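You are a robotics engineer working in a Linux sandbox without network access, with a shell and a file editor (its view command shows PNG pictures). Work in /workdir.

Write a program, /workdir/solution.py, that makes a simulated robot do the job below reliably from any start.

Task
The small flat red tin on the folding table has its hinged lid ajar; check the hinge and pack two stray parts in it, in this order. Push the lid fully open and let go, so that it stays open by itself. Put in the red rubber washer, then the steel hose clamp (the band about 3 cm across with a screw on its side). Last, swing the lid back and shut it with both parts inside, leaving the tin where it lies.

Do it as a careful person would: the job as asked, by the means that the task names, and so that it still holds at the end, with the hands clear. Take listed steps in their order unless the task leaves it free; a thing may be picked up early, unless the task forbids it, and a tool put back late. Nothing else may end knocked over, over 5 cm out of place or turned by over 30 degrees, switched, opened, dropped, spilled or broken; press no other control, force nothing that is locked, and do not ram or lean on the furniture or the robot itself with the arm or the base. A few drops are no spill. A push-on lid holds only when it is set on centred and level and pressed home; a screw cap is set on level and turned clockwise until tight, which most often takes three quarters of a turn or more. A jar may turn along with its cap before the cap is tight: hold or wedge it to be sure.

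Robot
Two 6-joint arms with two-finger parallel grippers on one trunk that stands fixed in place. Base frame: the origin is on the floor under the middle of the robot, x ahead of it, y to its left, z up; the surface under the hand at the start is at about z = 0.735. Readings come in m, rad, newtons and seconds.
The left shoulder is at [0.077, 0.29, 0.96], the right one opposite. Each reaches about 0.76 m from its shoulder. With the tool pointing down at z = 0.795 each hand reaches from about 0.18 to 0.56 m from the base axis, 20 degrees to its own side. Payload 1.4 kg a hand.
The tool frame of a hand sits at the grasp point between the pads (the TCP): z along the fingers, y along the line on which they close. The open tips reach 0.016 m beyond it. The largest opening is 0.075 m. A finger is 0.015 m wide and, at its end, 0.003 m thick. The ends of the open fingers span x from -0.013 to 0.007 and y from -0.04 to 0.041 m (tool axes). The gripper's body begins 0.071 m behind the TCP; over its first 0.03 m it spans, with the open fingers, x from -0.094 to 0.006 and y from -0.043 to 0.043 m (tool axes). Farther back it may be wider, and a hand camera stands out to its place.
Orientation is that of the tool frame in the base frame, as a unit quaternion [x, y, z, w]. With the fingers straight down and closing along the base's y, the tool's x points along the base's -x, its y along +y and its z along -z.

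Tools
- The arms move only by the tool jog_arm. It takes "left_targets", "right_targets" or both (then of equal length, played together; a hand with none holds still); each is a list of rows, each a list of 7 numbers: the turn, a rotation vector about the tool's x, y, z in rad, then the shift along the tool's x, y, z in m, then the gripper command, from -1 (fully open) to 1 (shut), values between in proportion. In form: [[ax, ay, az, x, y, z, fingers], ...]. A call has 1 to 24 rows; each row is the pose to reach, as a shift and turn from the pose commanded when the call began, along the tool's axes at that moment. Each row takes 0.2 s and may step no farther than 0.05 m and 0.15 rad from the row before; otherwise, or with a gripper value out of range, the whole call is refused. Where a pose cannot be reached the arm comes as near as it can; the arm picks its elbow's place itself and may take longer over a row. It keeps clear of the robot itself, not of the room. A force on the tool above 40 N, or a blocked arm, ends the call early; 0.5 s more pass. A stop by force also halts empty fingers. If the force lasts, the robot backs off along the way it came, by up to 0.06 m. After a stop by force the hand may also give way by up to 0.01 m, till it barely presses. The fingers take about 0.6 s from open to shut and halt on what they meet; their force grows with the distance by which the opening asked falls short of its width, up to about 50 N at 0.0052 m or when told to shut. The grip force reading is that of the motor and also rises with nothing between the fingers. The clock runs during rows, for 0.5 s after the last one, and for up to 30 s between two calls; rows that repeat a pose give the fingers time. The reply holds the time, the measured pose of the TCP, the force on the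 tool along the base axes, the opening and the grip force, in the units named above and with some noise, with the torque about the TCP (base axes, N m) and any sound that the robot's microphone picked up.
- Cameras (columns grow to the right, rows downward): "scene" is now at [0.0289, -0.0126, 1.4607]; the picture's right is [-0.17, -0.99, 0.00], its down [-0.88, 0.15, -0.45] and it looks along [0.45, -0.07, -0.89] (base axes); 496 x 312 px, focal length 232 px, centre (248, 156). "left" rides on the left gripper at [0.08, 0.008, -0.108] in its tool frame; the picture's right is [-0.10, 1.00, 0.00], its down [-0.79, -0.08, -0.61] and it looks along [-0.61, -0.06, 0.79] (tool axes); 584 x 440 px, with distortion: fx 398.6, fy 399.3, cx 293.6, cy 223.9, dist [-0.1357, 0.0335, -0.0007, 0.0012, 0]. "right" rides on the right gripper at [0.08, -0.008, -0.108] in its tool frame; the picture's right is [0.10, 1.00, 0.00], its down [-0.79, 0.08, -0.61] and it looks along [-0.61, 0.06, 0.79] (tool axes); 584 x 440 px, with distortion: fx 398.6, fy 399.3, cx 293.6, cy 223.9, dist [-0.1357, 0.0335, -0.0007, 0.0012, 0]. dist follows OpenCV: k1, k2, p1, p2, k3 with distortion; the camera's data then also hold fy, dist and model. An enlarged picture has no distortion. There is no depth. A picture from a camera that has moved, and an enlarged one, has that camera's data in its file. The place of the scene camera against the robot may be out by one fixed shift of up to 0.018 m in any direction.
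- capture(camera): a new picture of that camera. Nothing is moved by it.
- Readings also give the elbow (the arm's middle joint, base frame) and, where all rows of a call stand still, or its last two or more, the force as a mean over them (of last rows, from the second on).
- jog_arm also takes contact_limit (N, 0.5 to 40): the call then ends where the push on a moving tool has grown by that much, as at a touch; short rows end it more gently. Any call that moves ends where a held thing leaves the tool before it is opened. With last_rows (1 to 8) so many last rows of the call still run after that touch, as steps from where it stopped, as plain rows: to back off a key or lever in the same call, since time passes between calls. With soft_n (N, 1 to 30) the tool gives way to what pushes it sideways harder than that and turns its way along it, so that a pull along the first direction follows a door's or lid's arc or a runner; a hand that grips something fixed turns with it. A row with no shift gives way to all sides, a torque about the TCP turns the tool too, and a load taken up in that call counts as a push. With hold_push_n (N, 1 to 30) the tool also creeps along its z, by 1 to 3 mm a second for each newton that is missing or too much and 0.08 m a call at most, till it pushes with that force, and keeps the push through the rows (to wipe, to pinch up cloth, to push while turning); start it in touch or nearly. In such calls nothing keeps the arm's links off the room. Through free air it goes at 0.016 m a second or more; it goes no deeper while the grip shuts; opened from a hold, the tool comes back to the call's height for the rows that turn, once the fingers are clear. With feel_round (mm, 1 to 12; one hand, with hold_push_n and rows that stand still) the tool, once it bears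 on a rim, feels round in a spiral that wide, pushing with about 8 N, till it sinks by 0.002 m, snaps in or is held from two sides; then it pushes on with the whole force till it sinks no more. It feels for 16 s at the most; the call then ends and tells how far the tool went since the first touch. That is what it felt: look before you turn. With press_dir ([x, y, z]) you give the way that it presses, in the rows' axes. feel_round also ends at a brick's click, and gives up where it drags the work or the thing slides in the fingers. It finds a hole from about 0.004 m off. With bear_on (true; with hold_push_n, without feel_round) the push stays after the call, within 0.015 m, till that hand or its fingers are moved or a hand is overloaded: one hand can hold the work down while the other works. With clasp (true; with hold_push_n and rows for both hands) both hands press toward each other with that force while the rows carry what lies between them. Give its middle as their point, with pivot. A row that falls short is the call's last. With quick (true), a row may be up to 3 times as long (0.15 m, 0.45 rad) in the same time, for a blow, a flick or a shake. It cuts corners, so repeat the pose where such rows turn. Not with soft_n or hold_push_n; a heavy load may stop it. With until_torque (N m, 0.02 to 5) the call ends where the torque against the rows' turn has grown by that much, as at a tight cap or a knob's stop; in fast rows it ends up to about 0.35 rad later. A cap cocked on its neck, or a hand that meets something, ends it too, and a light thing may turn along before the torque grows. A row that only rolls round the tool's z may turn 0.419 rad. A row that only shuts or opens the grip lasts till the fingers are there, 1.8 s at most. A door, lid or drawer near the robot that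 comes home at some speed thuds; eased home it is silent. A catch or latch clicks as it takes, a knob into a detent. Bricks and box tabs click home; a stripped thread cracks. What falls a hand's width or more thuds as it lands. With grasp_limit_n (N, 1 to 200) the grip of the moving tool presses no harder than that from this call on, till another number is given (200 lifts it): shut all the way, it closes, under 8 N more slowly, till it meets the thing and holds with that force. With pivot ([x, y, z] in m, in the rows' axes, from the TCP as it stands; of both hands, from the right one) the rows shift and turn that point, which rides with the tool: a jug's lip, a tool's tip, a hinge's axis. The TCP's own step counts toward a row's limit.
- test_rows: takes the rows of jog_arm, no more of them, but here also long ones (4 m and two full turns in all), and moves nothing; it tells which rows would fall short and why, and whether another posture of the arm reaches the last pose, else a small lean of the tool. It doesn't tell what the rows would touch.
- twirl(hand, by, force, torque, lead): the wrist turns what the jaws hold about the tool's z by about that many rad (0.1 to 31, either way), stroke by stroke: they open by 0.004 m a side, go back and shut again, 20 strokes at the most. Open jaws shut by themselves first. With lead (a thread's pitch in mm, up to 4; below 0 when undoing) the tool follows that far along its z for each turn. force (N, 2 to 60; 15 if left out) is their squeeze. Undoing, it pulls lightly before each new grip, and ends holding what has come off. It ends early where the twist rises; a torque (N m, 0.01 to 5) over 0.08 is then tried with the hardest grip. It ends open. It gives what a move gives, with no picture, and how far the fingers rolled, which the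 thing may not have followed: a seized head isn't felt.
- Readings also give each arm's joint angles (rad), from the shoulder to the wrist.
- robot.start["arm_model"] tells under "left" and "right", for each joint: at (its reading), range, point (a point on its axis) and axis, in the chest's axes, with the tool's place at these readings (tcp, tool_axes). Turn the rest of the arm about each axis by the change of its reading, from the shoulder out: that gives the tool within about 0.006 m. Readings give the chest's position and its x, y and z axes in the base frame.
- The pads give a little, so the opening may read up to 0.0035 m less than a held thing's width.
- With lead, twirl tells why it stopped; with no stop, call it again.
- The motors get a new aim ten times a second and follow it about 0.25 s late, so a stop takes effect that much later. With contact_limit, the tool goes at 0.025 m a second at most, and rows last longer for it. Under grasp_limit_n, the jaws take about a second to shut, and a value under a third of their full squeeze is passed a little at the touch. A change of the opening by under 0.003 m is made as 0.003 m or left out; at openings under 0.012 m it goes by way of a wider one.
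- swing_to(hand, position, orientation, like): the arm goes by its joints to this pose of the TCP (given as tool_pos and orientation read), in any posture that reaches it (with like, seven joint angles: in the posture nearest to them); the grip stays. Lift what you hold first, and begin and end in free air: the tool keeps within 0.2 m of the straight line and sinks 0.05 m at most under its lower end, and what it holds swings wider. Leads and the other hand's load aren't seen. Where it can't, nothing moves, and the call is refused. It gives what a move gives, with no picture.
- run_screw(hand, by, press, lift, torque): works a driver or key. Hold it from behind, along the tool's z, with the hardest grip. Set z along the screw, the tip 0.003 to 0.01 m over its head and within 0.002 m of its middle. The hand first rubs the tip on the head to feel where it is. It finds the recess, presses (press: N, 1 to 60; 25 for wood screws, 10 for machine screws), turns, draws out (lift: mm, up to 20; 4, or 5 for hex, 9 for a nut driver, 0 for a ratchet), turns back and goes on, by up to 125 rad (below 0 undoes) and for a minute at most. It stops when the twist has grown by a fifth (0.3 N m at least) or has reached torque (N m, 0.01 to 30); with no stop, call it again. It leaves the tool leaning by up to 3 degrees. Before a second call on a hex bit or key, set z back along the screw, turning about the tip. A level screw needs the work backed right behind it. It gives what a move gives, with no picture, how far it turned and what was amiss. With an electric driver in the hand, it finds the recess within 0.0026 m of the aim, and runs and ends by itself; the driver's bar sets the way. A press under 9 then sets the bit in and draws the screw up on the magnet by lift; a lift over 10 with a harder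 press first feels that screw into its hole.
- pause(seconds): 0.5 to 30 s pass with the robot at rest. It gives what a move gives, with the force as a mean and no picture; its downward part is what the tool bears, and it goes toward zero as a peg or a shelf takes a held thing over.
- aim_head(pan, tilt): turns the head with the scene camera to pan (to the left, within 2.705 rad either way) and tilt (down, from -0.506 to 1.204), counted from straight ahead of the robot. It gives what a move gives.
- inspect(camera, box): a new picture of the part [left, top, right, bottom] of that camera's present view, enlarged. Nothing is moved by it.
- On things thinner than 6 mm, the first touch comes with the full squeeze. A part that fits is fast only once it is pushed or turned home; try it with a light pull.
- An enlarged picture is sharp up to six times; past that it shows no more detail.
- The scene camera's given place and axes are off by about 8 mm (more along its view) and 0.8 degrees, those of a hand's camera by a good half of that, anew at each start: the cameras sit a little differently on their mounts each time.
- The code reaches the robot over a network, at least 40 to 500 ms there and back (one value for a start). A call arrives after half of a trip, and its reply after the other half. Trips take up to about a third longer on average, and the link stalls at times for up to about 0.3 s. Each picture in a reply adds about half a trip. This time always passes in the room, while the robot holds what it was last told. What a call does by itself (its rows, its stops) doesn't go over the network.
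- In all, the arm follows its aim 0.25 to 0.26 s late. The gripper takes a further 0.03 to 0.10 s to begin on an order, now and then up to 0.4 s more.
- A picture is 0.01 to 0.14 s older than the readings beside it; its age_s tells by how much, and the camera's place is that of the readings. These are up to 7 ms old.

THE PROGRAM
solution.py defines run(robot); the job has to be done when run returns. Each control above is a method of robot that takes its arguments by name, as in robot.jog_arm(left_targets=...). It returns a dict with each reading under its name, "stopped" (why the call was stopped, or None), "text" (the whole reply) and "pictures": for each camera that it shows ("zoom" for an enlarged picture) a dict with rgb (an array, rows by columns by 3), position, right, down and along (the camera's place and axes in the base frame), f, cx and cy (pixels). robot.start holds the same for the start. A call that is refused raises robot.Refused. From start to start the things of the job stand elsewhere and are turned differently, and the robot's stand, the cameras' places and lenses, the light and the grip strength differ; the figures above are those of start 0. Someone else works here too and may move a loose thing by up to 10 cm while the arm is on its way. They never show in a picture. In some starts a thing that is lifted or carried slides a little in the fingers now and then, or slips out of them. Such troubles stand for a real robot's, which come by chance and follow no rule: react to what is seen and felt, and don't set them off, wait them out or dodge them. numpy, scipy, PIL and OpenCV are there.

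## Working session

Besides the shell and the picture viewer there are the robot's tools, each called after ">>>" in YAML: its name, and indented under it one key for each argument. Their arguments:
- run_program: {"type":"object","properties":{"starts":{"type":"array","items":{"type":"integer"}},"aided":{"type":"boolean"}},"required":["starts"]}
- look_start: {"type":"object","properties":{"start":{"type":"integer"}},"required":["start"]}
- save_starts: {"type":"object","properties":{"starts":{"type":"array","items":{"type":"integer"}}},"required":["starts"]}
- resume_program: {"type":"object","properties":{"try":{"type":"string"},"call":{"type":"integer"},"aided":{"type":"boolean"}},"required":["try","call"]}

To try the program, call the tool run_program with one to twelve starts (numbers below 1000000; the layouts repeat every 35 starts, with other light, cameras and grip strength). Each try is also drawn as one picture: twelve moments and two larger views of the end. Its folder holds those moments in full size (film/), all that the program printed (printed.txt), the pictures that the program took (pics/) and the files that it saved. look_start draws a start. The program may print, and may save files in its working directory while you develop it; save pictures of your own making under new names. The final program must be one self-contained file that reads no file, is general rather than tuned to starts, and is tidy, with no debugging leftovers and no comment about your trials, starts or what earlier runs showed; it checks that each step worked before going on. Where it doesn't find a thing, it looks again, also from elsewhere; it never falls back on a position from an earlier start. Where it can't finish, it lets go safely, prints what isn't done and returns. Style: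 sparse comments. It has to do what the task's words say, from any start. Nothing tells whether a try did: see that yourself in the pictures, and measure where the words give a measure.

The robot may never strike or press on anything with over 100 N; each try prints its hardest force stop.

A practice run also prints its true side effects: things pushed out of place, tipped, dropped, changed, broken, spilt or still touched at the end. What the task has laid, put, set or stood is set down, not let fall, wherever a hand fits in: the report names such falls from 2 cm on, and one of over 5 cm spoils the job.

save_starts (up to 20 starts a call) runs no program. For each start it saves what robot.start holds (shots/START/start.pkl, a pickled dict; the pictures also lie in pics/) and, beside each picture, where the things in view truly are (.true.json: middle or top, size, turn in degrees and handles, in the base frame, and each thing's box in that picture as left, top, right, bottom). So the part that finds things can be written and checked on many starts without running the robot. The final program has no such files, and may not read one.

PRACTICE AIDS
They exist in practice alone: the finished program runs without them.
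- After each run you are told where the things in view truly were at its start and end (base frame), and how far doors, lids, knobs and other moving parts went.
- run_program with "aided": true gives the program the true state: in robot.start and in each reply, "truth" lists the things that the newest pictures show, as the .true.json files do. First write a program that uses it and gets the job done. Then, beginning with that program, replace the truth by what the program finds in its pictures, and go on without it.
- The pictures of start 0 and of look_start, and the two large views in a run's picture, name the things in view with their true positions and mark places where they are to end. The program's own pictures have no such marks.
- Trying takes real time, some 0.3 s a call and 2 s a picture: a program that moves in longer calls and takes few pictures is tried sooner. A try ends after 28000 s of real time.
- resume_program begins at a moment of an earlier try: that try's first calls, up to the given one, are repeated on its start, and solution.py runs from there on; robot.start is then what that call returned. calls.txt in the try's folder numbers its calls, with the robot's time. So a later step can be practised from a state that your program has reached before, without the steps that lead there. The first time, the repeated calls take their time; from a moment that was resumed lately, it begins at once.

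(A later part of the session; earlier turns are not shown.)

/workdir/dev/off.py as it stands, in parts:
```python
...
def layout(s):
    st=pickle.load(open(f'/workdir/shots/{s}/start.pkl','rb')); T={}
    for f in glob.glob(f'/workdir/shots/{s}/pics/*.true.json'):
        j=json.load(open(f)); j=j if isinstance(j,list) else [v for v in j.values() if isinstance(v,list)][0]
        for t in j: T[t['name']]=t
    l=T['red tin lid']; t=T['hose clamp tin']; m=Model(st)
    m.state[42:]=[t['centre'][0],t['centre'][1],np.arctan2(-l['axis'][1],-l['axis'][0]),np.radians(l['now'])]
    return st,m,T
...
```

```bash
cd /workdir; cat dev/src/02_model.py
```

```text
# ---------------------------------------------------------------- pictures and calibration

@dataclass
class View:
    camera: str
    rgb: np.ndarray
    position: np.ndarray
    axes: np.ndarray
    lens: np.ndarray
    dist: np.ndarray
    hidden: np.ndarray = None

    @staticmethod
    def of(camera, picture):
        axes = Rotation.from_matrix(np.c_[picture["right"], picture["down"], picture["along"]]).as_matrix()
        lens = np.array([[picture["f"], 0, picture["cx"]], [0, picture.get("fy", picture["f"]), picture["cy"]], [0, 0, 1]])
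        return View(camera, np.asarray(picture["rgb"]), np.array(picture["position"], float), axes, lens,
                    np.array(picture.get("dist", np.zeros(5)), float))

    def depth(self, points):
        return (points - self.position) @ self.axes[:, 2]

    def project(self, points):
        seen = (points - self.position) @ self.axes
        x, y = np.moveaxis(np.clip(seen[..., :2] / np.maximum(seen[..., 2:], 1e-3), -1.6, 1.6), -1, 0)
        k1, k2, p1, p2, k3 = self.dist
        r = x * x + y * y
        gain = 1 + r * (k1 + r * (k2 + r * k3))
        bent = np.stack([x * gain + 2 * p1 * x * y + p2 * (r + 2 * x * x),
                         y * gain + 2 * p2 * x * y + p1 * (r + 2 * y * y)], -1)
        return bent * np.diag(self.lens)[:2] + self.lens[:2, 2]

    def on_plane(self, pixel, z):
        flat = cv2.undistortPoints(np.array([[pixel]], float), self.lens, self.dist).ravel()
        ray = self.axes @ np.r_[flat, 1]
        return self.position + ray * (z - self.position[2]) / min(ray[2], -0.05)

    def shows(self, pixels):
        return sample(~self.hidden * 1.0, pixels) > 0.99


def sample(image, pixels):
    return map_coordinates(image, [pixels[..., 1], pixels[..., 0]], order=1)


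def balanced(rgb, blur):
    image = cv2.GaussianBlur(rgb.astype(np.float32), (0, 0), blur)
    some = image[::4, ::4].reshape(-1, 3)
    grey = some[(some.max(1) < 245) & (some.min(1) > 60) & (some.max(1) < 1.35 * some.min(1))]
    return image / np.median(grey / grey.mean(1)[:, None], 0) if len(grey) > 50 else image


def redness(image):
    """How red each pixel is: outright, and for its brightness."""
    chroma = image[..., 0] - 2 * image[..., 1] + image[..., 2]
    return chroma, chroma / (image[..., 0] + image[..., 1] + 12)


def fingertip_offset(view):
    """The shift of a hand camera (given in tool axes) that puts the open fingers where its picture shows them."""
    strokes = []
    for s in (-1, 1):
        y, edge = s * WIDEST / 2, [s * (WIDEST / 2 + finger_thickness(d)) for d in (0.002, 0.024)]
        strokes += [([0.0065, edge[0], TIP - 0.002], [0.0065, edge[1], TIP - 0.024], 14, [0, s, 0]),
                    ([0.0065, y + s * 0.0006, TIP], [0.0065, y + s * 0.0022, TIP], 3, UP),
                    ([0.0045, y, TIP], [-0.0032, y, TIP], 6, UP),
                    ([-0.0051, y, TIP - 0.001], [-0.0183, y, TIP - 0.016], 12, [-1, 0, 0])]
    points = np.vstack([np.linspace(a, b, n) for a, b, n, _ in strokes])
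    pixels = view.project(points)
    tangent = view.project(points + np.vstack([[np.subtract(b, a) / 20] * n for a, b, n, _ in strokes])) - pixels
    outward = view.project(points + np.vstack([[out] * n for *_, n, out in strokes]) * 0.001) - pixels
    normal = tangent[:, ::-1] * [1, -1] / norm(tangent)[:, None]
    normal *= np.sign(dot(outward, normal))[:, None]
    grey = cv2.GaussianBlur(view.rgb.astype(np.float32).mean(2), (0, 0), 0.7)
    tried = pixels + np.mgrid[-34:35, -34:35].reshape(2, -1).T[:, None]
    step = np.clip(np.log((sample(grey, tried + 2 * normal) + 15) / (sample(grey, tried - 2 * normal) + 15)), -0.3, 0.6)
    near = np.vstack([tried[step[:, half].sum(1).argmax(), half] for half in np.split(np.arange(len(points)), 2)])
    across = near[:, None] + normal[:, None] * np.linspace(-3, 3, 25)[:, None]
    slope = sample(grey, across + 0.6 * normal[:, None]) - sample(grey, across - 0.6 * normal[:, None])
    found, good = across[np.arange(len(points)), slope.argmax(1)], slope.max(1) > 8
    fit = least_squares(lambda shift: good * dot(view.project(points - shift) - found, normal), np.zeros(3),
                        loss="cauchy", f_scale=0.7, x_scale=0.001)
    return fit.x if (good & (np.abs(fit.fun) < 1)).mean() > 0.8 else None


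def outline(view, tin):
    """Points on the tin's silhouette, as weights of its corners, and their outward normals in the picture."""
    corners = view.project(tin.corners()).astype(np.float32)
    split = len(BODY_POINTS)
    hulls = [cv2.convexHull(corners[a:b], returnPoints=False)[:, 0] + a for a, b in [(0, split), (split, None)]]
    weights, normals = [], []
    for hull, other in (hulls, hulls[::-1]):
        ahead = np.roll(hull, -1)
        side = corners[ahead] - corners[hull]
        run = np.r_[0, np.cumsum(norm(side))]
        at = np.arange(0, run[-1], max(run[-1] / 110, 3))
        k = np.searchsorted(run, at, side="right") - 1
        share = ((at - run[k]) / norm(side[k]))[:, None]
        weight = np.eye(len(corners))[hull[k]] * (1 - share) + np.eye(len(corners))[ahead[k]] * share
        free = [cv2.pointPolygonTest(corners[other], tuple(map(float, p)), True) < -1.5 for p in weight @ corners]
        weights.append(weight[free])
        normals.append((side[k, ::-1] * [1, -1] / norm(side[k])[:, None])[free])
    return np.vstack(weights), np.vstack(normals)


def red_edges(red, pixels, normals, reach):
    offsets = np.arange(-reach - 3, reach + 3.1, 0.5)
    across = pixels[:, None] + normals[:, None] * offsets[:, None]
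    chroma, share = sample(red[0], across), sample(red[1], across)
    slope = chroma[:, 5:-7] - chroma[:, 7:-5]
    score = slope * (share[:, 1:-11] > 0.11) * (share[:, 12:] < 0.09)
    i, j = np.arange(len(pixels)), np.clip(score.argmax(1), 1, score.shape[1] - 2)
    a, b, c = slope[i, j - 1], slope[i, j], slope[i, j + 1]
    good = (score[i, j] > 2.5) & (b >= a) & (b >= c)
    return pixels + normals * (offsets[j + 6] + good * 0.25 * (a - c) / (a - 2 * b + c - 1e-6))[:, None], good


def red_patches(view, red):
    """A third-size picture: 1 where red, 0 where not, in between where an arm hides the table."""
    patches = np.where(view.hidden, 0.4, np.clip((red[1] - 0.07) / 0.1, 0, 1)).astype(np.float32)
    return cv2.resize(patches, None, fx=1 / 3, fy=1 / 3, interpolation=cv2.INTER_AREA)


def match_silhouette(view, patches, tin, reach):
    """How well the tin's silhouette covers red and is edged by other colours, and at what shift in pixels."""
    corners = (view.project(tin.corners()) - 1) / 3
    low = corners.min(0).astype(int) - 5
    size = corners.max(0).astype(int) + 6 - low
    shape = np.zeros(size[::-1], np.float32)
    for part in np.split(np.int32((corners - low) * 16), [len(BODY_POINTS)]):
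        cv2.fillConvexPoly(shape, cv2.convexHull(part), 1, shift=4)
    border = cv2.dilate(shape, np.ones((9, 9))) - shape
    reach = int(reach / 3)
    window = cv2.warpAffine(patches, np.c_[np.eye(2), reach - low], tuple(map(int, size + 2 * reach)), borderValue=0.4)
    score = cv2.matchTemplate(window, shape / shape.sum() - border / border.sum(), cv2.TM_CCORR)
    _, best, _, at = cv2.minMaxLoc(score)
    return best, (np.array(at) - reach) * 3.0


class Model:
    """A Kalman filter over the errors of both arms and the head camera, and the tin's pose."""
    # An arm: joint offsets, shift and turn of its shoulder, turn and shift of its camera.
    ARM_SPREAD = np.r_[np.array([0.3, 0.3, 0.6, 3.6, 3.0, 2.4]) * DEG, np.repeat([0.01, 0.7 * DEG, 0.4 * DEG, 0.004], 3)]
    SLOTS = {"left": np.arange(18), "right": np.arange(18, 36), "scene": np.arange(36, 42), "tin": np.arange(42, 46)}

    def __init__(self, start):
        self.state = np.zeros(46)
        self.spread = np.diag(np.r_[self.ARM_SPREAD, self.ARM_SPREAD, [0.016] * 3, [0.8 * DEG] * 3, [1.0] * 4] ** 2)
        self.mounts = {}
        for name in SIDES:
            view, (p, R) = View.of(name, start["pictures"][name]), read_pose(start, name)
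            self.mounts[name] = R.T @ (view.position - p), R.T @ view.axes

    @property
    def tin(self):
        return Tin(*self.state[self.SLOTS["tin"]])

    def doubt_tin(self, shift, yaw, lid):
        self.spread[self.SLOTS["tin"], self.SLOTS["tin"]] += np.array([shift, shift, yaw, lid]) ** 2

    def true_links(self, name, q, state=None):
        errors, base = (self.state if state is None else state)[self.SLOTS[name]], shoulder(SIDES[name])
        p, R, chain = links(SIDES[name], q + errors[:6])
        tilt, shift = turn(errors[9:12]), base + errors[6:9]
        return (p - base) @ tilt.T + shift, tilt @ R, (chain - base) @ tilt.T + shift

    def joints(self, name, p, R):
        errors, base = self.state[self.SLOTS[name]], shoulder(SIDES[name])
        tilt = turn(errors[9:12])
        return joints_for(SIDES[name], (p - base - errors[6:9]) @ tilt + base, tilt.T @ R) - errors[:6]

    def balls(self, name, q):
        p, R, chain = self.true_links(name, q)
        return np.concatenate([placed(HAND_BALLS[:, :3], p, R), chain], -2)

    def corrected(self, view, state=None):
        errors = (self.state if state is None else state)[self.SLOTS[view.camera]]
        if view.camera == "scene":
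            return replace(view, position=view.position + errors[:3], axes=view.axes @ turn(errors[3:]))
        place, axes = self.mounts[view.camera]
        R = view.axes @ axes.T
        p, R, _ = self.true_links(view.camera, joints_for(SIDES[view.camera], view.position - R @ place, R), state)
        twist = turn(errors[12:15])
        return replace(view, position=p + R @ (TIP * UP + twist @ (place + errors[15:] - TIP * UP)), axes=R @ twist @ axes)

    def learn_mount(self, views):
        name = views[0].camera
        place, axes = self.mounts[name]
        offset = fingertip_offset(replace(views[0], position=place, axes=axes, rgb=np.max([v.rgb for v in views], 0)))
        if offset is not None:
            slots = self.SLOTS[name][15:]
            gain = self.spread[:, slots] @ np.linalg.inv(self.spread[np.ix_(slots, slots)] + np.eye(3) * 0.0007**2)
            self.state = self.state + gain @ (offset - self.state[slots])
            self.spread = self.spread - gain @ self.spread[slots]
        return offset is not None

    def fit(self, view, red, guess, shift):
        """Fit the tin's outline, starting from a guess shifted in the picture: share matched, state, spread."""
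        slack = np.repeat([0.003 * norm(self.corrected(view).position - guess.origin), 0.15 * DEG], 3)
        prior = np.r_[self.state, np.zeros(6)]
        prior[self.SLOTS["tin"][2]] += 2 * np.pi * round((guess.yaw - self.tin.yaw) / (2 * np.pi))
        stiffness = np.diag(np.r_[np.zeros(46), slack**-2])
        stiffness[:46, :46] = np.linalg.inv(self.spread)
        x = prior.copy()
        x[self.SLOTS["tin"]] = guess.x, guess.y, guess.yaw, guess.lid
        free = np.r_[self.SLOTS[view.camera], self.SLOTS["tin"], 46:52]

        def setting(x):
            seen = self.corrected(view, x)
            seen = replace(seen, position=seen.position + x[46:49], axes=seen.axes @ turn(x[49:]))
            return seen, Tin(*x[self.SLOTS["tin"]])

        def pixels_at(x):
            seen, tin = setting(x)
            return seen.project(weights @ tin.corners())

        for reach in (0, 14, 10, 7, 5, 3, 3):
            weights, normals = outline(*setting(x))
            pixels = pixels_at(x)
            found, good = red_edges(red, pixels, normals, reach) if reach else (pixels + shift, True)
            shown = view.shows(found + 3 * normals) & view.shows(found - 3 * normals)
            if shown.sum() < 40:
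                return 0.0, None, None
            slopes = np.zeros((len(pixels), 52))
            slopes[:, free] = np.array([dot(pixels_at(x + step) - pixels, normals) for step in np.eye(52)[free] * 1e-5]).T / 1e-5
            miss, step = dot(found - pixels, normals), np.zeros(52)
            for scale in (2.0, 1.0, 0.5, 0.25):
                left = miss - slopes @ step
                trust = good * shown / (1 + (left / max(scale * reach, 0.7)) ** 2) if reach else shown / 50
                information = stiffness + slopes.T @ (slopes * trust[:, None])
                step = np.linalg.solve(information, slopes.T @ (trust * miss) - stiffness @ (x - prior))
            x = x + step
        matched = (good & shown & (np.abs(miss - slopes @ step) < 1.2)).sum() / shown.sum()
        plausible = (x - prior) @ stiffness @ (x - prior) < 45
        return matched * plausible, x[:46], np.linalg.inv(information)[:46, :46]

    def accept(self, view, red, guesses):
        matched, state, spread = max((self.fit(view, red, *guess) for guess in guesses), key=lambda fit: fit[0],
                                     default=(0, None, None))
        if matched > 0.6:
            self.state, self.spread = state, spread
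        return matched > 0.6

    def track_tin(self, view):
        """Update from a picture of the tin near where it is believed to be."""
        seen, red, tin = self.corrected(view), redness(balanced(view.rgb, 0.8)), self.tin
        patches, doubt = red_patches(view, red), 2 * np.sqrt(self.spread[-1, -1])
        lids = [tin.lid] + [lid for lid in np.arange(0, 131, 10) * DEG if abs(lid - tin.lid) < doubt]
        matches = [(*match_silhouette(seen, patches, replace(tin, lid=lid), 110), lid) for lid in lids]
        matches.sort(key=lambda match: -match[0])
        return self.accept(view, red, [(replace(tin, lid=lid), shift) for _, shift, lid in matches[:2]])

    def search_tin(self, view, lids):
        """Try every red patch of the right size as the tin, turned any way."""
        seen, red = self.corrected(view), redness(balanced(view.rgb, 0.8))
        patches = red_patches(view, red)
        thick = cv2.morphologyEx(np.uint8(patches > 0.6), cv2.MORPH_OPEN, np.ones((3, 3), np.uint8))
        _, _, boxes, middles = cv2.connectedComponentsWithStats(thick)
        matches = []
        for box, middle in zip(boxes[1:], middles[1:] * 3 + 1):
            spot = seen.on_plane(middle, TABLE + 0.025)
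            scale = seen.lens[0, 0] / seen.depth(spot)
            if box[4] * 9 / scale**2 < 0.002 or norm(spot[:2]) > 0.7:
                continue
            for yaw, lid in product(np.arange(0, 360, 10) * DEG, lids):
                score, shift = match_silhouette(seen, patches, Tin(*spot[:2], yaw, lid), 0.08 * scale)
                matches.append((score, Tin(*seen.on_plane(middle + shift, spot[2])[:2], yaw, lid)))
        guesses = []
        for _, tin in sorted(matches, key=lambda match: -match[0]):
            if len(guesses) < 6 and all(norm(tin.corners() - other.corners()).max() > 0.035 for other, _ in guesses):
                guesses.append((tin, np.zeros(2)))
        before = self.spread.copy()
        self.doubt_tin(1.0, 4.0, 1.0)
        if not self.accept(view, red, guesses):
            self.spread = before
            return False
        return True
```

```bash
cd /workdir; cat dev/src/03_arm.py dev/src/04_plan.py
```

```text
# ---------------------------------------------------------------- moving the arms

def read_pose(reply, name):
    return np.array(reply[name + "_tool_pos"]), Rotation.from_quat(reply[name + "_orientation"]).as_matrix()


class Arm:
    """Moves one arm through true poses, leading each joint by what its friction holds back."""
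    FRICTION = np.array([0.003, 0.011, 0.007, 0.005, 0.004, 0.004])

    def __init__(self, robot, model, name):
        self.robot, self.model, self.name, self.side = robot, model, name, SIDES[name]
        self.lead, self.grip = np.zeros(6), -1.0
        self.read(robot.start)

    def read(self, reply):
        self.q = joints_for(self.side, *read_pose(reply, self.name))
        self.opening = reply[self.name + "_grip_width"]

    @property
    def pose(self):
        return self.model.true_links(self.name, self.q)[:2]

    def joints(self, p, R):
        return self.model.joints(self.name, p, R)

    def jog(self, rows, **options):
        try:
            reply = self.robot.jog_arm(**{self.name + "_targets": np.asarray(rows, float).tolist()}, **options)
        except self.robot.Refused as refusal:
            raise Failed(f"a move was refused ({refusal})") from refusal
        self.read(reply)
        return reply

    def follow(self, path, pressing=False, **options):
        """Go through rows of joint readings. When pressing, the command may stay beyond what the tool touches."""
        command, lead, commands = self.q + self.lead, self.lead, []
        for step, q in zip(np.diff(np.vstack([self.q, path]), axis=0), path):
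            lead = np.clip(lead + 6 * step, -self.FRICTION, self.FRICTION)
            commands.append(q + lead)
        for first in range(0, len(commands), 24):
            p0, R0, _ = links(self.side, command)
            chunk = np.array(commands[first:first + 24])
            p, R, _ = links(self.side, chunk)
            reply = self.jog(np.c_[turn_of(R0.T @ R), (p - p0) @ R0, np.full(len(chunk), self.grip)], **options)
            if reply["stopped"]:
                self.lead = np.zeros(6)
                raise Failed(f"the {self.name} arm was stopped ({reply['stopped']})")
            command = chunk[-1]
        limit = self.FRICTION * (12 if pressing else 1)
        self.lead = np.clip(command - self.q, -limit, limit)

    def line(self, p, R, step, start=None):
        p0, R0 = start or self.pose
        angle = turn_of(R0.T @ R)
        count = int(max(norm(p - p0) / step, norm(angle) / 0.09)) + 1
        share = np.arange(1, count + 1)[:, None] / count
        return self.joints(p0 + share * (p - p0), R0 @ turn(share * angle))

    def glide(self, p, R, step=0.015, **options):
        self.follow(self.line(p, R, step), **options)

    def settle(self, p, R, within=0.0012):
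        for _ in range(4):
            if norm(self.pose[0] - p) < within:
                return
            self.glide(p, R, 0.01)
        if norm(self.pose[0] - p) > 0.005:
            raise Failed(f"the {self.name} hand did not get to its place")

    def raised(self, q, height):
        """The posture with the shoulder lifted until the whole hand is that high over the table."""
        q = q.copy()
        while (self.model.balls(self.name, q)[:, 2] - BALL_RADII).min() < TABLE + height and q[1] > JOINT_LOW[1]:
            q[[1, 3]] += -0.02, 0.02 * (q[3] < JOINT_HIGH[3] - 0.05)
        return q

    def route(self, start, stops):
        path = [start]
        for stop in stops:
            p, R, _ = links(self.side, np.linspace(path[-1], stop, 20))
            turned = norm(turn_of(np.swapaxes(R[:-1], 1, 2) @ R[1:]))
            count = int(19 * max(norm(np.diff(p, axis=0)).max() / 0.03, turned.max() / 0.11)) + 1
            if np.abs(stop - path[-1]).max() > 1e-6:
                path += list(np.linspace(path[-1], stop, count + 1)[1:])
        return np.array(path[1:] or path)

    def travel(self, q, height=0.13):
        """Swing by the joints to a posture, keeping over whatever stands on the table."""
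        if np.abs(q - self.q).max() < 0.03:
            return
        if min(q[0], self.q[0]) < 0.2:
            height = max(height, 0.23)
        self.follow(self.route(self.q, [self.raised(self.q, height), self.raised(q, height), q]))

    def set_opening(self, opening, **options):
        self.grip = float(np.clip(1 - 2 * opening / WIDEST, -1, 1))
        return self.jog([[0, 0, 0, 0, 0, 0, self.grip]] * 3, **options)
# ---------------------------------------------------------------- planning the work on the lid

def shortfall(value, least, wanted):
    """A cost that is 0 from the wanted value up, 1 at the least, and endless under it."""
    return np.where(value < least, np.inf, (np.maximum(wanted - value, 0) / (wanted - least)) ** 2)


def lid_contact(shape, angle, opening, radius, x):
    """Where (in the tin's frame) a hand of this turned shape touches the lid, and how slanted that contact is."""
    axes, sign = lid_axes(angle), 1 if opening else -1
    along, out, up = np.moveaxis(shape @ axes.T, -1, 0)

    def offset(radius, x):
        over = (out + radius < LID_LENGTH) & (out + radius > 0) & (np.abs(along + x) < TIN_HALF[0])
        face = np.where(out + radius > LID_LENGTH - 0.004, LID_INSIDE, 0.002) if opening else LID_OUTSIDE
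        return sign * np.where(over, sign * (face - up), 0.1).min(-1)

    slant = np.hypot((offset(radius - 0.002, x) - offset(radius + 0.008, x)) / 0.01,
                     (offset(radius, x - 0.005) - offset(radius, x + 0.005)) / 0.01)
    return HINGE + x * axes[0] + radius * axes[1] + offset(radius, x)[..., None] * axes[2], slant


@dataclass
class Stance:
    """A hand's axes and its fingertips' place across the tin, with its postures and their cost."""
    name: str
    R: np.ndarray
    spot: np.ndarray
    postures: np.ndarray
    cost: float


class LidPlan:
    """Chooses how one hand pushes the lid between two angles while, if need be, the other holds the tin down."""
    POINTS, RADII = hand_shape(0.0)
    SHAPE = POINTS - TIP * UP
    EDGES = np.vstack([np.linspace([a, s * 0.0028, 0], end, count) for a, b in [(0.0065, 0.0065), (-0.0042, -0.0306)]
                       for s in (-1, 1) for end, count in [([b, s * 0.0085, -0.03], 32), ([0.0011, s * 0.0028, 0], 6),
                                                           ([a, 0, 0], 3)]])
    AXES = orientations([0, 12, 24, 36, 48])
    SPOTS = [*product([-0.042, -0.021, 0.0, 0.021, 0.042], [-0.009, -0.018, -0.0345]),
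             *product([-0.0585, 0.0585], [-0.024, -0.014])]

    def __init__(self, model, ground, first, last, contents=()):
        self.model, self.tin, self.ground, self.contents = model, model.tin, ground, contents
        self.first, self.last, self.opening = first, last, last > first

    def headroom(self, points):
        """How far a hand stays over what stands round the tin."""
        over = points[..., 2] - self.RADII - self.ground.height(self.tin.world(points))
        return np.where(beyond_wall(points) + self.RADII > 0.008, over, 1.0).min(-1)

    def tool(self, tip, R):
        return self.tin.world(tip) - TIP * R[..., 2], R

    def shape(self, R):
        return placed(self.SHAPE, np.zeros(3), self.tin.axes.T @ R)

    def reachable(self, name):
        return self.AXES[joint_room(self.model.joints(name, self.tin.origin + 0.04 * UP, self.AXES)) > -0.3]

    def radius(self, angle):
        if self.opening:
            return np.interp(angle / DEG, [45, 72, 105], [0.057, 0.062, 0.059])
        return np.interp(angle, [40 * DEG, 100 * DEG], [0.052, 0.059])

    def touch(self, R, x, angle):
        return lid_contact(self.shape(R)[..., self.RADII == 0, :], angle, self.opening, self.radius(angle), x)

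    def aside(self, angle, gap):
        return lid_axes(angle)[2] * (-gap if self.opening else gap)

    def resting(self, R, spot):
        """The fingertips' place when lowered onto the tin at this spot, and how slanted that contact is."""
        edges = placed(self.EDGES, np.zeros(3), self.tin.axes.T @ R)

        def height(x, y):
            outside = beyond_wall(edges + [spot[0] + x, spot[1] + y, 0])
            return (np.where(np.abs(outside + 0.0006) < 0.0008, TIN_HEIGHT, 0.001) - edges[..., 2]).max(-1)

        z = height(0, 0)
        slant = np.max([np.abs(height(*step) - z) / 0.003 for step in [(0.003, 0), (-0.003, 0), (0, 0.003), (0, -0.003)]], 0)
        return np.array([*spot, 0]) + z[..., None] * UP, slant

    def holds(self, name):
        R, found = self.reachable(name), []
        for spot in self.SPOTS:
            tip, slant = self.resting(R, spot)
            tip, slant, axes = tip[slant < 0.75], slant[slant < 0.75], R[slant < 0.75]
            points = self.shape(axes) + tip[:, None]
            backed = points + 0.01 * UP - 0.04 * (self.tin.axes.T @ axes)[:, None, :, 2]
            lid = np.minimum(*[(lid_distance(at, self.first, self.last) - self.RADII).min(-1) for at in (points, backed)])
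            p = self.tool(tip, axes)[0]
            q = self.model.joints(name, np.array([p, p - 0.07 * axes[..., 2]]), axes)
            cost = (3 * slant**2 + (tip[:, 2] > 0.006) + shortfall(lid, 0.004, 0.012)
                    + shortfall(self.headroom(points), 0.0, 0.012) + shortfall(joint_room(q).min(0), 0.03, 0.2))
            for part in self.contents:
                cost += shortfall(norm(points - self.tin.local(part.place)).min(-1) - part.reach, 0.002, 0.01)
            found += [Stance(name, axes[i], np.array(spot), q[:1, i], cost[i]) for i in np.flatnonzero(cost < np.inf)]
        return found

    def pushes(self, name):
        R, found = self.reachable(name), []
        shape, angles = self.shape(R), np.linspace(self.first, self.last, 4)
        for x in (-0.044, -0.022, 0.0, 0.022, 0.044):
            tips, slants = map(np.array, zip(*[self.touch(R, x, angle) for angle in angles]))
            tips = np.array([tips[0] + self.aside(self.first, 0.012), *tips])
            points = shape + tips[:, :, None]
            p = self.tool(tips, R)[0]
            q = self.model.joints(name, np.array([*p, p[0] - 0.06 * R[..., 2], p[-1] - 0.06 * R[..., 2]]), R)
            bulk = np.min([(lid_distance(at[:, self.RADII > 0], angle, angle) - self.RADII[self.RADII > 0]).min(-1)
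                           for at, angle in zip(points[1:], angles)], 0)
            cost = (slants.max(0) ** 2 + shortfall(bulk, 0.005, 0.015) + shortfall(joint_room(q).min(0), 0.03, 0.2)
                    + shortfall(self.headroom(points).min(0), 0.0, 0.015) + 0.3 * (x / 0.044) ** 2
                    + shortfall((wall_distance(points) - self.RADII).min((0, 2)), 0.002, 0.003))
            found += [Stance(name, R[i], np.array([x]), q[:5, i], cost[i]) for i in np.flatnonzero(cost < 6)]
        return found

    def pairs(self):
        """Holds and pushes that keep clear of each other, the best first."""
        found = []
        for holder, pusher in [("left", "right"), ("right", "left")]:
            holds, pushes = (sorted(stances, key=lambda stance: stance.cost)[:900]
                             for stances in (self.holds(holder), self.pushes(pusher)))
            if not holds or not pushes:
                continue
            moving = self.model.balls(pusher, np.array([push.postures for push in pushes]))
            moving, radii = moving.reshape(-1, 3), np.resize(BALL_RADII, moving.size // 3)
            own, x = np.array([[push.cost, push.spot[0]] for push in pushes]).T
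            for hold in holds:
                gaps = cdist(self.model.balls(holder, hold.postures[0]), moving) - BALL_RADII[:, None]
                gap = (gaps.min(0) - radii).reshape(len(pushes), -1).min(1)
                cost = hold.cost + own + ((x - hold.spot[0]) / 0.06) ** 2 + 2 * shortfall(gap, 0.012, 0.04)
                found.append((cost.min(), hold, pushes[cost.argmin()]))
        return [pair for pair in sorted(found, key=lambda pair: pair[0]) if pair[0] < np.inf]
```

```bash
cd /workdir; cat dev/src/05_job.py; cat dev/hook.py; cat dev/x_lid.py; cat dev/build.py; cat dev/off.py; cat dev/x_survey.py; cat dev/t3.py; cat dev/grid.py
```

```text
# ---------------------------------------------------------------- the job

class Job:
    def __init__(self, robot):
        self.robot, self.model = robot, Model(robot.start)
        self.arms = {name: Arm(robot, self.model, name) for name in SIDES}
        self.left, self.right = self.arms.values()
        self.head = None

    def picture(self, camera, box=None):
        if box is None:
            view = View.of(camera, self.robot.capture(camera=camera)["pictures"][camera])
        else:
            view = View.of(camera, self.robot.inspect(camera=camera, box=box)["pictures"]["zoom"])
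        seen, hidden = self.model.corrected(view), np.zeros(view.rgb.shape[:2], np.uint8)
        for arm in self.arms.values():
            faces = np.vstack([finger_points(arm.opening), finger_points(arm.opening, outside=False)])
            fingers = seen.project(placed(faces, *arm.pose))
            for finger in (fingers[0::2], fingers[1::2]) if seen.depth(arm.pose[0]) > 0.05 else ():
                cv2.fillConvexPoly(hidden, cv2.convexHull(np.int32(finger)), 1)
            for ball, radius in zip(self.model.balls(arm.name, arm.q)[5:], BALL_RADII[5:]):
                if arm.name != camera and seen.depth(ball) > radius:
                    size = seen.lens[0, 0] * radius / seen.depth(ball)
                    cv2.circle(hidden, tuple(map(int, seen.project(ball))), int(size), 1, -1)
        view.hidden = cv2.dilate(hidden, np.ones((15, 15), np.uint8)) > 0
        return view

    def close_up(self, spot, width):
        """An enlarged picture from the head, about that wide on the table."""
        seen = self.model.corrected(self.head)
        size = np.array(seen.rgb.shape[1::-1])
        half = size * min(seen.lens[0, 0] * width / seen.depth(spot) / size[0], 1) / 2
        middle = np.clip(seen.project(spot), half, size - half)
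        return self.picture("scene", [int(v) for v in np.r_[middle - half, middle + half]])

    def park(self):
        for arm in sorted(self.arms.values(), key=lambda arm: -arm.pose[0][2]):
            arm.travel(PARKED)

    def find_tin(self):
        self.park()
        lids = np.array([0, 25, 45, 65, 90, 110, 130]) * DEG
        for pan, tilt in [(0.1, 1.05), (-0.35, 1.05), (0.55, 1.05)]:
            self.robot.aim_head(pan=pan, tilt=tilt)
            self.head = self.picture("scene")
            spot = 0.42 * np.array([np.cos(pan - 0.1), np.sin(pan - 0.1), 0]) + TABLE * UP
            if self.model.search_tin(self.close_up(spot, 0.7), lids):
                return
        raise Failed("the tin was not found")

    def viewpoint(self, arm, spot, distance, roll, lean, sway=0.0):
        """The reachable posture nearest to these angles from which the hand camera sees the spot beyond the fingers."""
        out = (spot - shoulder(arm.side)) * [1, 1, 0]
        angles = np.array(list(product(np.arange(-100, 101, 10), np.arange(-20, 51, 10), [sway / 2, sway])))
        R = (turn(UP * np.arctan2(out[1], out[0])) @ Rotation.from_euler("XYZ", angles[:, ::-1] * [1, -1, 1], True).as_matrix() @ DOWN)
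        p = spot - R @ (self.model.mounts[arm.name][0] + distance * np.array([-0.37, 0, 0.93]))
        q = arm.joints(p, R)
        lowest = (self.model.balls(arm.name, q)[..., 2] - BALL_RADII).min(-1) - TABLE
        cost = norm((angles - [roll, lean, sway]) * [1, 2, 1]) + 1e4 * (np.maximum(0.05 - joint_room(q), 0) + np.maximum(0.115 - lowest, 0))
        return q[cost.argmin()]

    def calibrate(self, arm):
        views, fits = [], 0
        for distance, *angles in [(0.34, 0, 10, 0), (0.29, 60, 10, 0), (0.29, -60, 10, 0), (0.29, 0, 0, 25),
                                  (0.29, 0, 30, -25), (0.3, 30, 20, 15), (0.3, -30, 20, -15)]:
            arm.travel(self.viewpoint(arm, self.model.tin.origin + 0.02 * UP, distance, *angles), 0.115)
            views.append(self.picture(arm.name))
            fits += self.model.track_tin(views[-1])
            if fits >= 5:
                break
        self.model.learn_mount(views)
        arm.travel(PARKED)
        if fits < 3:
            raise Failed(f"the {arm.name} hand camera did not see the tin well")
import pickle, time, traceback
class Rec:
    def __init__(s, robot):
        s._r=robot; s.start=robot.start; s.Refused=robot.Refused; s.log=[('start',{},dict(robot.start))]; s.T={}; s.last=robot.start; s._t(robot.start)
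    def _t(s,o):
        for t in o.get('truth') or []: s.T[t['name']]=t
    def __getattr__(s,n):
        def f(**k):
            o=getattr(s._r,n)(**k); s.log.append((n,k,dict(o))); s._t(o)
            if 'time_s' in o and 'left_tool_pos' in o: s.last=o
            return o
        return f
    def note(s,n,**k): s.log.append((n,k,{}))
    def tin(s):
        l=s.T['red tin lid']; t=s.T['hose clamp tin']
        return Tin(t['centre'][0],t['centre'][1],np.arctan2(-l['axis'][1],-l['axis'][0]),np.radians(l['now']))
    def save(s): pickle.dump(s.log,open('rec.pkl','wb'))
def ts(t): return '(%.4f %.4f yaw %.1f lid %.1f)'%(t.x,t.y,(np.degrees(t.yaw)+180)%360-180,np.degrees(t.lid))
def vd(v): return dict(v.__dict__)
_acc=Model.accept
def _accept(self,view,red,guesses):
    ms=[]; f=self.fit
    def g(*a):
        r=f(*a); ms.append(round(float(r[0]),2)); return r
    self.fit=g; ok=_acc(self,view,red,guesses); del self.fit
    LOG('   fit',view.camera,ms,ts(self.tin)); return ok
Model.accept=_accept
def LOG(*a):
    with open('log.txt','a') as f: print(*a,file=f)
class Prior:
    def __init__(s,tin): s.tin=tin; s.edge=tin.corners()[:60,1].min()-0.006
    def height(s,P):
        return np.where(P[...,1]<s.edge,0.046,np.where(beyond_wall(s.tin.local(P))>0.04,0.04,0.015))
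def desc(P,s):
    R=P.tin.axes.T@s.R; b=-R[:,2]
    return '%s %s lean%2.0f@%4.0f x@%4.0f c%.1f'%(s.name[0],np.round(s.spot*1e3).astype(int),np.degrees(np.arccos(b[2])),np.degrees(np.arctan2(b[1],b[0])),np.degrees(np.arctan2(R[1,0],R[0,0])),s.cost)
def st(r,a,tag,target=None):
    t=r.T['hose clamp tin']
    print(tag,ts(r.tin()),'tilt',t['tilt'],'F',r.last[a.name+'_force'],'' if target is None else np.round((a.pose[0]-target)*1e3,1))
def swing(J,r,last):
    first=J.model.tin.lid; P=LidPlan(J.model,Prior(J.model.tin),first,last); c,H,U=P.pairs()[0]; print('plan %.1f'%c,desc(P,H),desc(P,U))
    a,b=J.arms[H.name],J.arms[U.name]
    a.set_opening(0); b.set_opening(0)
    p=P.tool(P.resting(H.R,H.spot)[0],H.R)[0]; above=p+0.01*UP
    a.travel(a.joints(above-0.06*H.R[:,2],H.R)); a.glide(above,H.R); a.settle(above,H.R); st(r,a,'above',above)
    for d in (0.0,0.005,0.010):
        a.follow(a.joints((p-d*UP)[None],H.R[None]),pressing=True); st(r,a,'press',p)
    def at(ang,gap=0): return P.tool(P.touch(U.R,U.spot[0],ang)[0]+P.aside(ang,gap),U.R)[0]
    s=at(first,0.012); b.travel(b.joints(s-0.06*U.R[:,2],U.R)); b.glide(s,U.R); b.settle(s,U.R); st(r,b,'start',s)
    end=last+(4*DEG if P.opening else 0)
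    pts=[at(first,0.008),at(first,0.004)]+[at(x) for x in np.linspace(first,end,24)]
    for k in (0,9,18):
        b.follow(b.joints(np.array(pts[k:k+9]),np.array([U.R]*len(pts[k:k+9]))),pressing=k==18); st(r,b,'push',pts[k:k+9][-1])
    J.picture('scene')
    e=at(end,0.018); b.glide(e,U.R,0.006); b.glide(e-0.06*U.R[:,2],U.R); st(r,b,'off'); b.travel(PARKED)
    a.glide(above,H.R,0.005); a.glide(above-0.06*H.R[:,2],H.R); st(r,a,'free'); a.travel(PARKED)
    J.model.doubt_tin(0.005,3*DEG,60*DEG); J.model.track_tin(J.close_up(J.model.tin.origin+0.02*UP,0.3)); print('seen',ts(J.model.tin))
def run(robot):
    r=Rec(robot); J=Job(r); out=[]
    try:
        J.find_tin(); J.model.track_tin(J.close_up(J.model.tin.origin+0.02*UP,0.3))
        for a in J.arms.values(): J.calibrate(a)
        for x,y in product((0.33,0.52),(-0.1,0.17)):
            v=J.close_up(np.array([x,y,TABLE]),0.37); out.append(('tile',vd(J.model.corrected(v)),dict(r.T)))
        J.close_up(J.model.tin.origin,0.3); print('est',ts(J.model.tin),'true',ts(r.tin()))
        swing(J,r,FULLY_OPEN); swing(J,r,60*DEG)
    except Exception: traceback.print_exc()
    pickle.dump((out,J.model.state),open('views.pkl','wb')); r.save()
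import glob,sys
src='\n\n'.join(open(f).read() for f in sorted(glob.glob('/workdir/dev/src/*.py')))
open('/workdir/dev/sol.py','w').write(src)
if len(sys.argv)>1:
    extra=''.join('\n\n'+open('/workdir/dev/'+a).read() for a in sys.argv[1:] if a!='final')
    open('/workdir/solution.py','w').write(src+extra)
import sys,pickle,json,glob,time; sys.path.insert(0,'/workdir/dev')
from sol import *
np.set_printoptions(suppress=True,linewidth=200,precision=3)
def layout(s):
    st=pickle.load(open(f'/workdir/shots/{s}/start.pkl','rb')); T={}
    for f in glob.glob(f'/workdir/shots/{s}/pics/*.true.json'):
        j=json.load(open(f)); j=j if isinstance(j,list) else [v for v in j.values() if isinstance(v,list)][0]
        for t in j: T[t['name']]=t
    l=T['red tin lid']; t=T['hose clamp tin']; m=Model(st)
    m.state[42:]=[t['centre'][0],t['centre'][1],np.arctan2(-l['axis'][1],-l['axis'][0]),np.radians(l['now'])]
    return st,m,T
def desc(P,s):
    R=P.tin.axes.T@s.R; b=-R[:,2]
    return '%s %s lean%2.0f@%4.0f x@%4.0f c%.1f'%(s.name[0],np.round(s.spot*1e3).astype(int),np.degrees(np.arccos(b[2])),np.degrees(np.arctan2(b[1],b[0])),np.degrees(np.arctan2(R[1,0],R[0,0])),s.cost)
class Prior:
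    def __init__(s,tin): s.tin=tin; s.edge=tin.corners()[:60,1].min()-0.006
    def height(s,P):
        return np.where(P[...,1]<s.edge,0.052,np.where(beyond_wall(s.tin.local(P))>0.04,0.04,0.015))
def run(robot):
    r=Rec(robot); J=Job(r); out=[]
    try:
        t=time.process_time(); J.find_tin(); print('truth',ts(r.tin()),time.process_time()-t)
        J.model.track_tin(J.close_up(J.model.tin.origin+0.02*UP,0.3))
        for a in J.arms.values(): J.calibrate(a); print(a.name,np.round(J.model.state[Model.SLOTS[a.name]]*1e3,1))
        for x,y in product((0.33,0.52),(-0.1,0.17)):
            v=J.close_up(np.array([x,y,TABLE]),0.37); out.append(('tile',vd(J.model.corrected(v)),dict(r.T)))
        a=J.left
        for n in ['new washer','hose clamp']:
            if n not in r.T: print('no',n); continue
            c=np.array(r.T[n]['centre'])
            for d,roll in [(0.26,0),(0.24,50)]:
                a.travel(J.viewpoint(a,c,d,roll,10),0.115); v=J.picture('left'); out.append((n,vd(J.model.corrected(v)),dict(r.T)))
        print('time',r.last['time_s'],len(r.log))
    except Exception: traceback.print_exc()
    pickle.dump((out,J.model.state),open('views.pkl','wb')); r.save()
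from off import *
for s in map(int,sys.argv[1:]):
    st,m,T=layout(s); o='%2d yaw%5.0f'%(s,np.degrees(m.tin.yaw))
    for a,b in [(45,130),(130,60)]:
        t=time.time(); P=LidPlan(m,Prior(m.tin),a*DEG,b*DEG); pr=P.pairs()
        o+=' | '+('%.1f H %s P %s'%(pr[0][0],desc(P,pr[0][1]),desc(P,pr[0][2])) if pr else 'NONE')+' %.0fs'%(time.time()-t)
    print(o,flush=True)
import sys,numpy as np,cv2
from PIL import Image
def grid(ims,cols=3,out='/workdir/dev/v.png',labels=None):
    h=max(i.shape[0] for i in ims); w=max(i.shape[1] for i in ims)
    rows=(len(ims)+cols-1)//cols
    G=np.zeros((rows*h,cols*w,3),np.uint8)
    for k,i in enumerate(ims):
        i=np.ascontiguousarray(i[...,:3]).copy()
        if labels: cv2.putText(i,str(labels[k]),(5,18),0,0.55,(0,255,255),2)
        G[k//cols*h:k//cols*h+i.shape[0],k%cols*w:k%cols*w+i.shape[1]]=i
    Image.fromarray(G).save(out)
if __name__=='__main__':
    f=sys.argv[1:]
    grid([np.array(Image.open(x).convert('RGB')) for x in f],3,labels=[x.split('/')[-1] for x in f])
```

```bash
cd /workdir; cat dev/t2.py; cat dev/tab.py; ls runs; ls runs/013_start5; cat runs/013_start5/printed.txt; python - <<'E'
import sys; sys.path.insert(0,'dev')
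from off import *
st,m,T=layout(0)
for k,v in T.items(): print(k,{a:b for a,b in v.items() if a not in('name','box')})
E
```

```text
import sys,pickle; sys.path.insert(0,'/workdir/dev')
from sol import *; from grid import grid
out,_=pickle.load(open(sys.argv[1]+'/views.pkl','rb'))
ims=[]
for n,v,T in out:
    v=View(**v); im=v.rgb.copy(); c,_=cv2.findContours(np.uint8(v.hidden),cv2.RETR_LIST,cv2.CHAIN_APPROX_NONE); cv2.drawContours(im,c,-1,(0,255,0),1); ims.append(im)
grid(ims,3)
import json,pickle,numpy as np
names=set()
for s in range(35):
    T={}
    for c in ['scene','left','right']:
        j=json.load(open(f'shots/{s}/pics/000_{c}.true.json'))
        for t in j['things']:
            T.setdefault(t['name'],t); T[t['name']].setdefault('cams',''); T[t['name']]['cams']+=c[0]
    names|=set(T)
    d=pickle.load(open(f'shots/{s}/start.pkl','rb'))
    l=T.get('red tin lid'); t=T.get('hose clamp tin'); w=T.get('new washer'); h=T.get('hose clamp')
    f=lambda x: None if x is None else (x['centre'],x.get('yaw'),x['cams'])
    print(s,'tin',f(t),'lid',None if l is None else (l['pivot'],l['now']),'w',f(w),'c',f(h))
print(names)
002_start1
004_start1
005_start1
006_start1
006_start20
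007_start3
008_start1
009_start1
010_start4
011_start2
012_start3
013_start4
013_start5
calls.txt
film
film.png
log.txt
pics
printed.txt
rec.pkl
solution.py
views.pkl
est (0.4318 -0.1333 yaw -5.0 lid 44.9) true (0.4250 -0.1340 yaw -5.1 lid 45.0)
plan 4.0 l [-58 -24] lean36@ 155 x@  65 c2.2 r [-22] lean36@ -55 x@-170 c0.9
above (0.4250 -0.1340 yaw -5.1 lid 45.0) tilt 0 F [-3.2, 4.9, 1.9] [0.2 0.7 0.2]
press (0.4250 -0.1340 yaw -5.1 lid 45.0) tilt 0 F [1.3, -1.2, 2.2] [ 0.7 -2.   2.3]
press (0.4250 -0.1340 yaw -5.1 lid 45.0) tilt 0 F [-2.0, 2.9, 3.3] [ 1.8 -3.7 -0.2]
press (0.4250 -0.1350 yaw -5.1 lid 45.0) tilt 0 F [-3.9, 8.5, 4.6] [ 2.4 -4.3 -1.7]
start (0.4250 -0.1350 yaw -5.1 lid 44.8) tilt 0 F [-0.2, -0.8, 1.4] [0.6 0.2 0.1]
push (0.4250 -0.1350 yaw -5.1 lid 61.9) tilt 0 F [0.6, -1.6, -2.9] [ 0.1 -1.4 -3.4]
push (0.4250 -0.1350 yaw -5.1 lid 102.6) tilt 0 F [-4.9, -2.0, 0.9] [ 0.4 -1.1  2.7]
push (0.4260 -0.1320 yaw -3.4 lid 130.0) tilt 1 F [-5.6, -4.1, 2.8] [-0.7 -0.7  5.3]
off (0.4260 -0.1320 yaw -2.9 lid 130.0) tilt 0 F [-6.3, -0.5, -0.5] 
free (0.4260 -0.1320 yaw -2.9 lid 130.0) tilt 0 F [2.8, -6.0, -2.1] 
seen (0.4311 -0.1309 yaw -3.0 lid 130.2)
plan 1.7 r [ 58 -14] lean24@ -87 x@-177 c1.1 l [22] lean48@  93 x@-177 c0.2
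above (0.4260 -0.1320 yaw -2.9 lid 130.0) tilt 0 F [2.9, 0.5, -1.9] [-2.3 -0.1 -2.5]
press (0.4260 -0.1320 yaw -2.9 lid 130.0) tilt 0 F [-2.2, -0.2, 2.8] [ 1.  -0.2  0.4]
press (0.4260 -0.1320 yaw -2.9 lid 130.0) tilt 0 F [-3.2, -1.3, 4.6] [0.3 1.3 0. ]
press (0.4260 -0.1320 yaw -2.9 lid 130.0) tilt 0 F [-6.3, -0.8, 6.9] [ 0.6 -0.2 -0.5]
start (0.4260 -0.1320 yaw -2.9 lid 130.0) tilt 0 F [5.0, -1.4, -0.2] [-0.  -0.2 -0.1]
push (0.4260 -0.1310 yaw -2.9 lid 118.2) tilt 0 F [-1.9, 1.3, -1.1] [-1.7  2.7 -5.8]
push (0.4260 -0.1310 yaw -2.9 lid 83.8) tilt 0 F [-8.0, 4.1, 0.6] [-0.8 -0.8 -2.1]
push (0.4260 -0.1310 yaw -2.9 lid 58.9) tilt 0 F [-6.3, 4.2, 1.7] [ 0.5 -0.5 -0.4]
off (0.4260 -0.1310 yaw -2.9 lid 58.9) tilt 0 F [8.1, -4.1, -2.0] 
free (0.4260 -0.1310 yaw -2.9 lid 58.8) tilt 0 F [-0.9, 0.8, -2.2] 
seen (0.4316 -0.1301 yaw -2.3 lid 58.8)
red tin lid {'centre': [0.51, -0.001, 0.781], 'handles': [[0.508, -0.029, 0.806]], 'moves': 'turns', 'axis': [-1.0, 0.07, 0.0], 'pivot': [0.512, 0.024, 0.754], 'now': 44.7, 'shut_open': [0.0, 130.0]}
new washer {'centre': [0.517, 0.119, 0.738], 'size': [0.021, 0.021, 0.006], 'yaw': -90.0, 'tilt': 0, 'foot_top_z': [0.735, 0.741]}
hose clamp tin {'centre': [0.509, -0.013, 0.744], 'size': [0.12, 0.072, 0.018], 'yaw': -4.0, 'tilt': 0, 'foot_top_z': [0.735, 0.753]}
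hose clamp {'centre': [0.456, 0.061, 0.739], 'size': [0.03, 0.024, 0.009], 'yaw': 143.0, 'tilt': 0, 'foot_top_z': [0.735, 0.744]}
rubber stopper {'centre': [0.463, -0.149, 0.746], 'size': [0.029, 0.029, 0.016], 'yaw': 0.0, 'tilt': 0, 'foot_top_z': [0.738, 0.754]}
rubber eraser block {'centre': [0.465, -0.116, 0.747], 'size': [0.031, 0.03, 0.018], 'yaw': -10.0, 'tilt': 0, 'foot_top_z': [0.738, 0.756]}
square key {'centre': [0.486, -0.134, 0.742], 'size': [0.047, 0.011, 0.009], 'yaw': -101.0, 'tilt': 0, 'foot_top_z': [0.738, 0.747]}
steel coupler {'centre': [0.502, -0.152, 0.744], 'size': [0.022, 0.022, 0.013], 'yaw': 0.0, 'tilt': 0, 'foot_top_z': [0.738, 0.751]}
dark nut {'centre': [0.498, -0.133, 0.741], 'size': [0.014, 0.012, 0.006], 'yaw': 0.0, 'tilt': 0, 'foot_top_z': [0.738, 0.744]}
green cap {'centre': [0.474, -0.269, 0.744], 'size': [0.032, 0.032, 0.012], 'yaw': 0.0, 'tilt': 0, 'foot_top_z': [0.738, 0.75]}
brass slug {'centre': [0.514, -0.135, 0.741], 'size': [0.013, 0.013, 0.007], 'yaw': 0.0, 'tilt': 0, 'foot_top_z': [0.738, 0.745]}
rubber washer {'centre': [0.53, -0.15, 0.74], 'size': [0.016, 0.015, 0.005], 'yaw': 0.0, 'tilt': 0, 'foot_top_z': [0.738, 0.743]}
carpenter pencil {'centre': [0.529, -0.125, 0.741], 'size': [0.065, 0.012, 0.006], 'yaw': -18.0, 'tilt': 0, 'foot_top_z': [0.738, 0.744]}
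pocket screwdriver {'centre': [0.533, -0.257, 0.744], 'size': [0.08, 0.011, 0.013], 'yaw': -4.0, 'tilt': 30, 'foot_top_z': [0.735, 0.752]}
flux brush {'centre': [0.527, -0.095, 0.741], 'size': [0.086, 0.007, 0.007], 'yaw': 3.0, 'tilt': 0, 'foot_top_z': [0.738, 0.745]}
large socket {'centre': [0.549, -0.151, 0.748], 'size': [0.017, 0.017, 0.02], 'yaw': 0.0, 'tilt': 0, 'foot_top_z': [0.738, 0.758]}
```

View /workdir/start0/pics/000_scene.png

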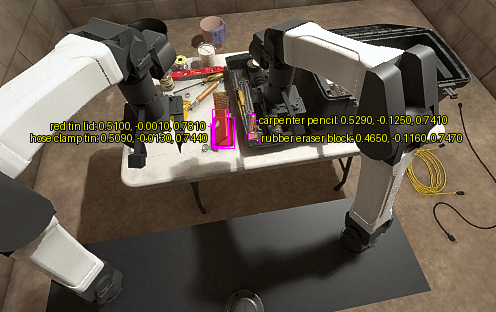

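```bash
cd /workdir; python dev/t2.py runs/010_start4; python -c "
from PIL import Image; print(Image.open('dev/v.png').size)"
```

```text
(1752, 1320)
```

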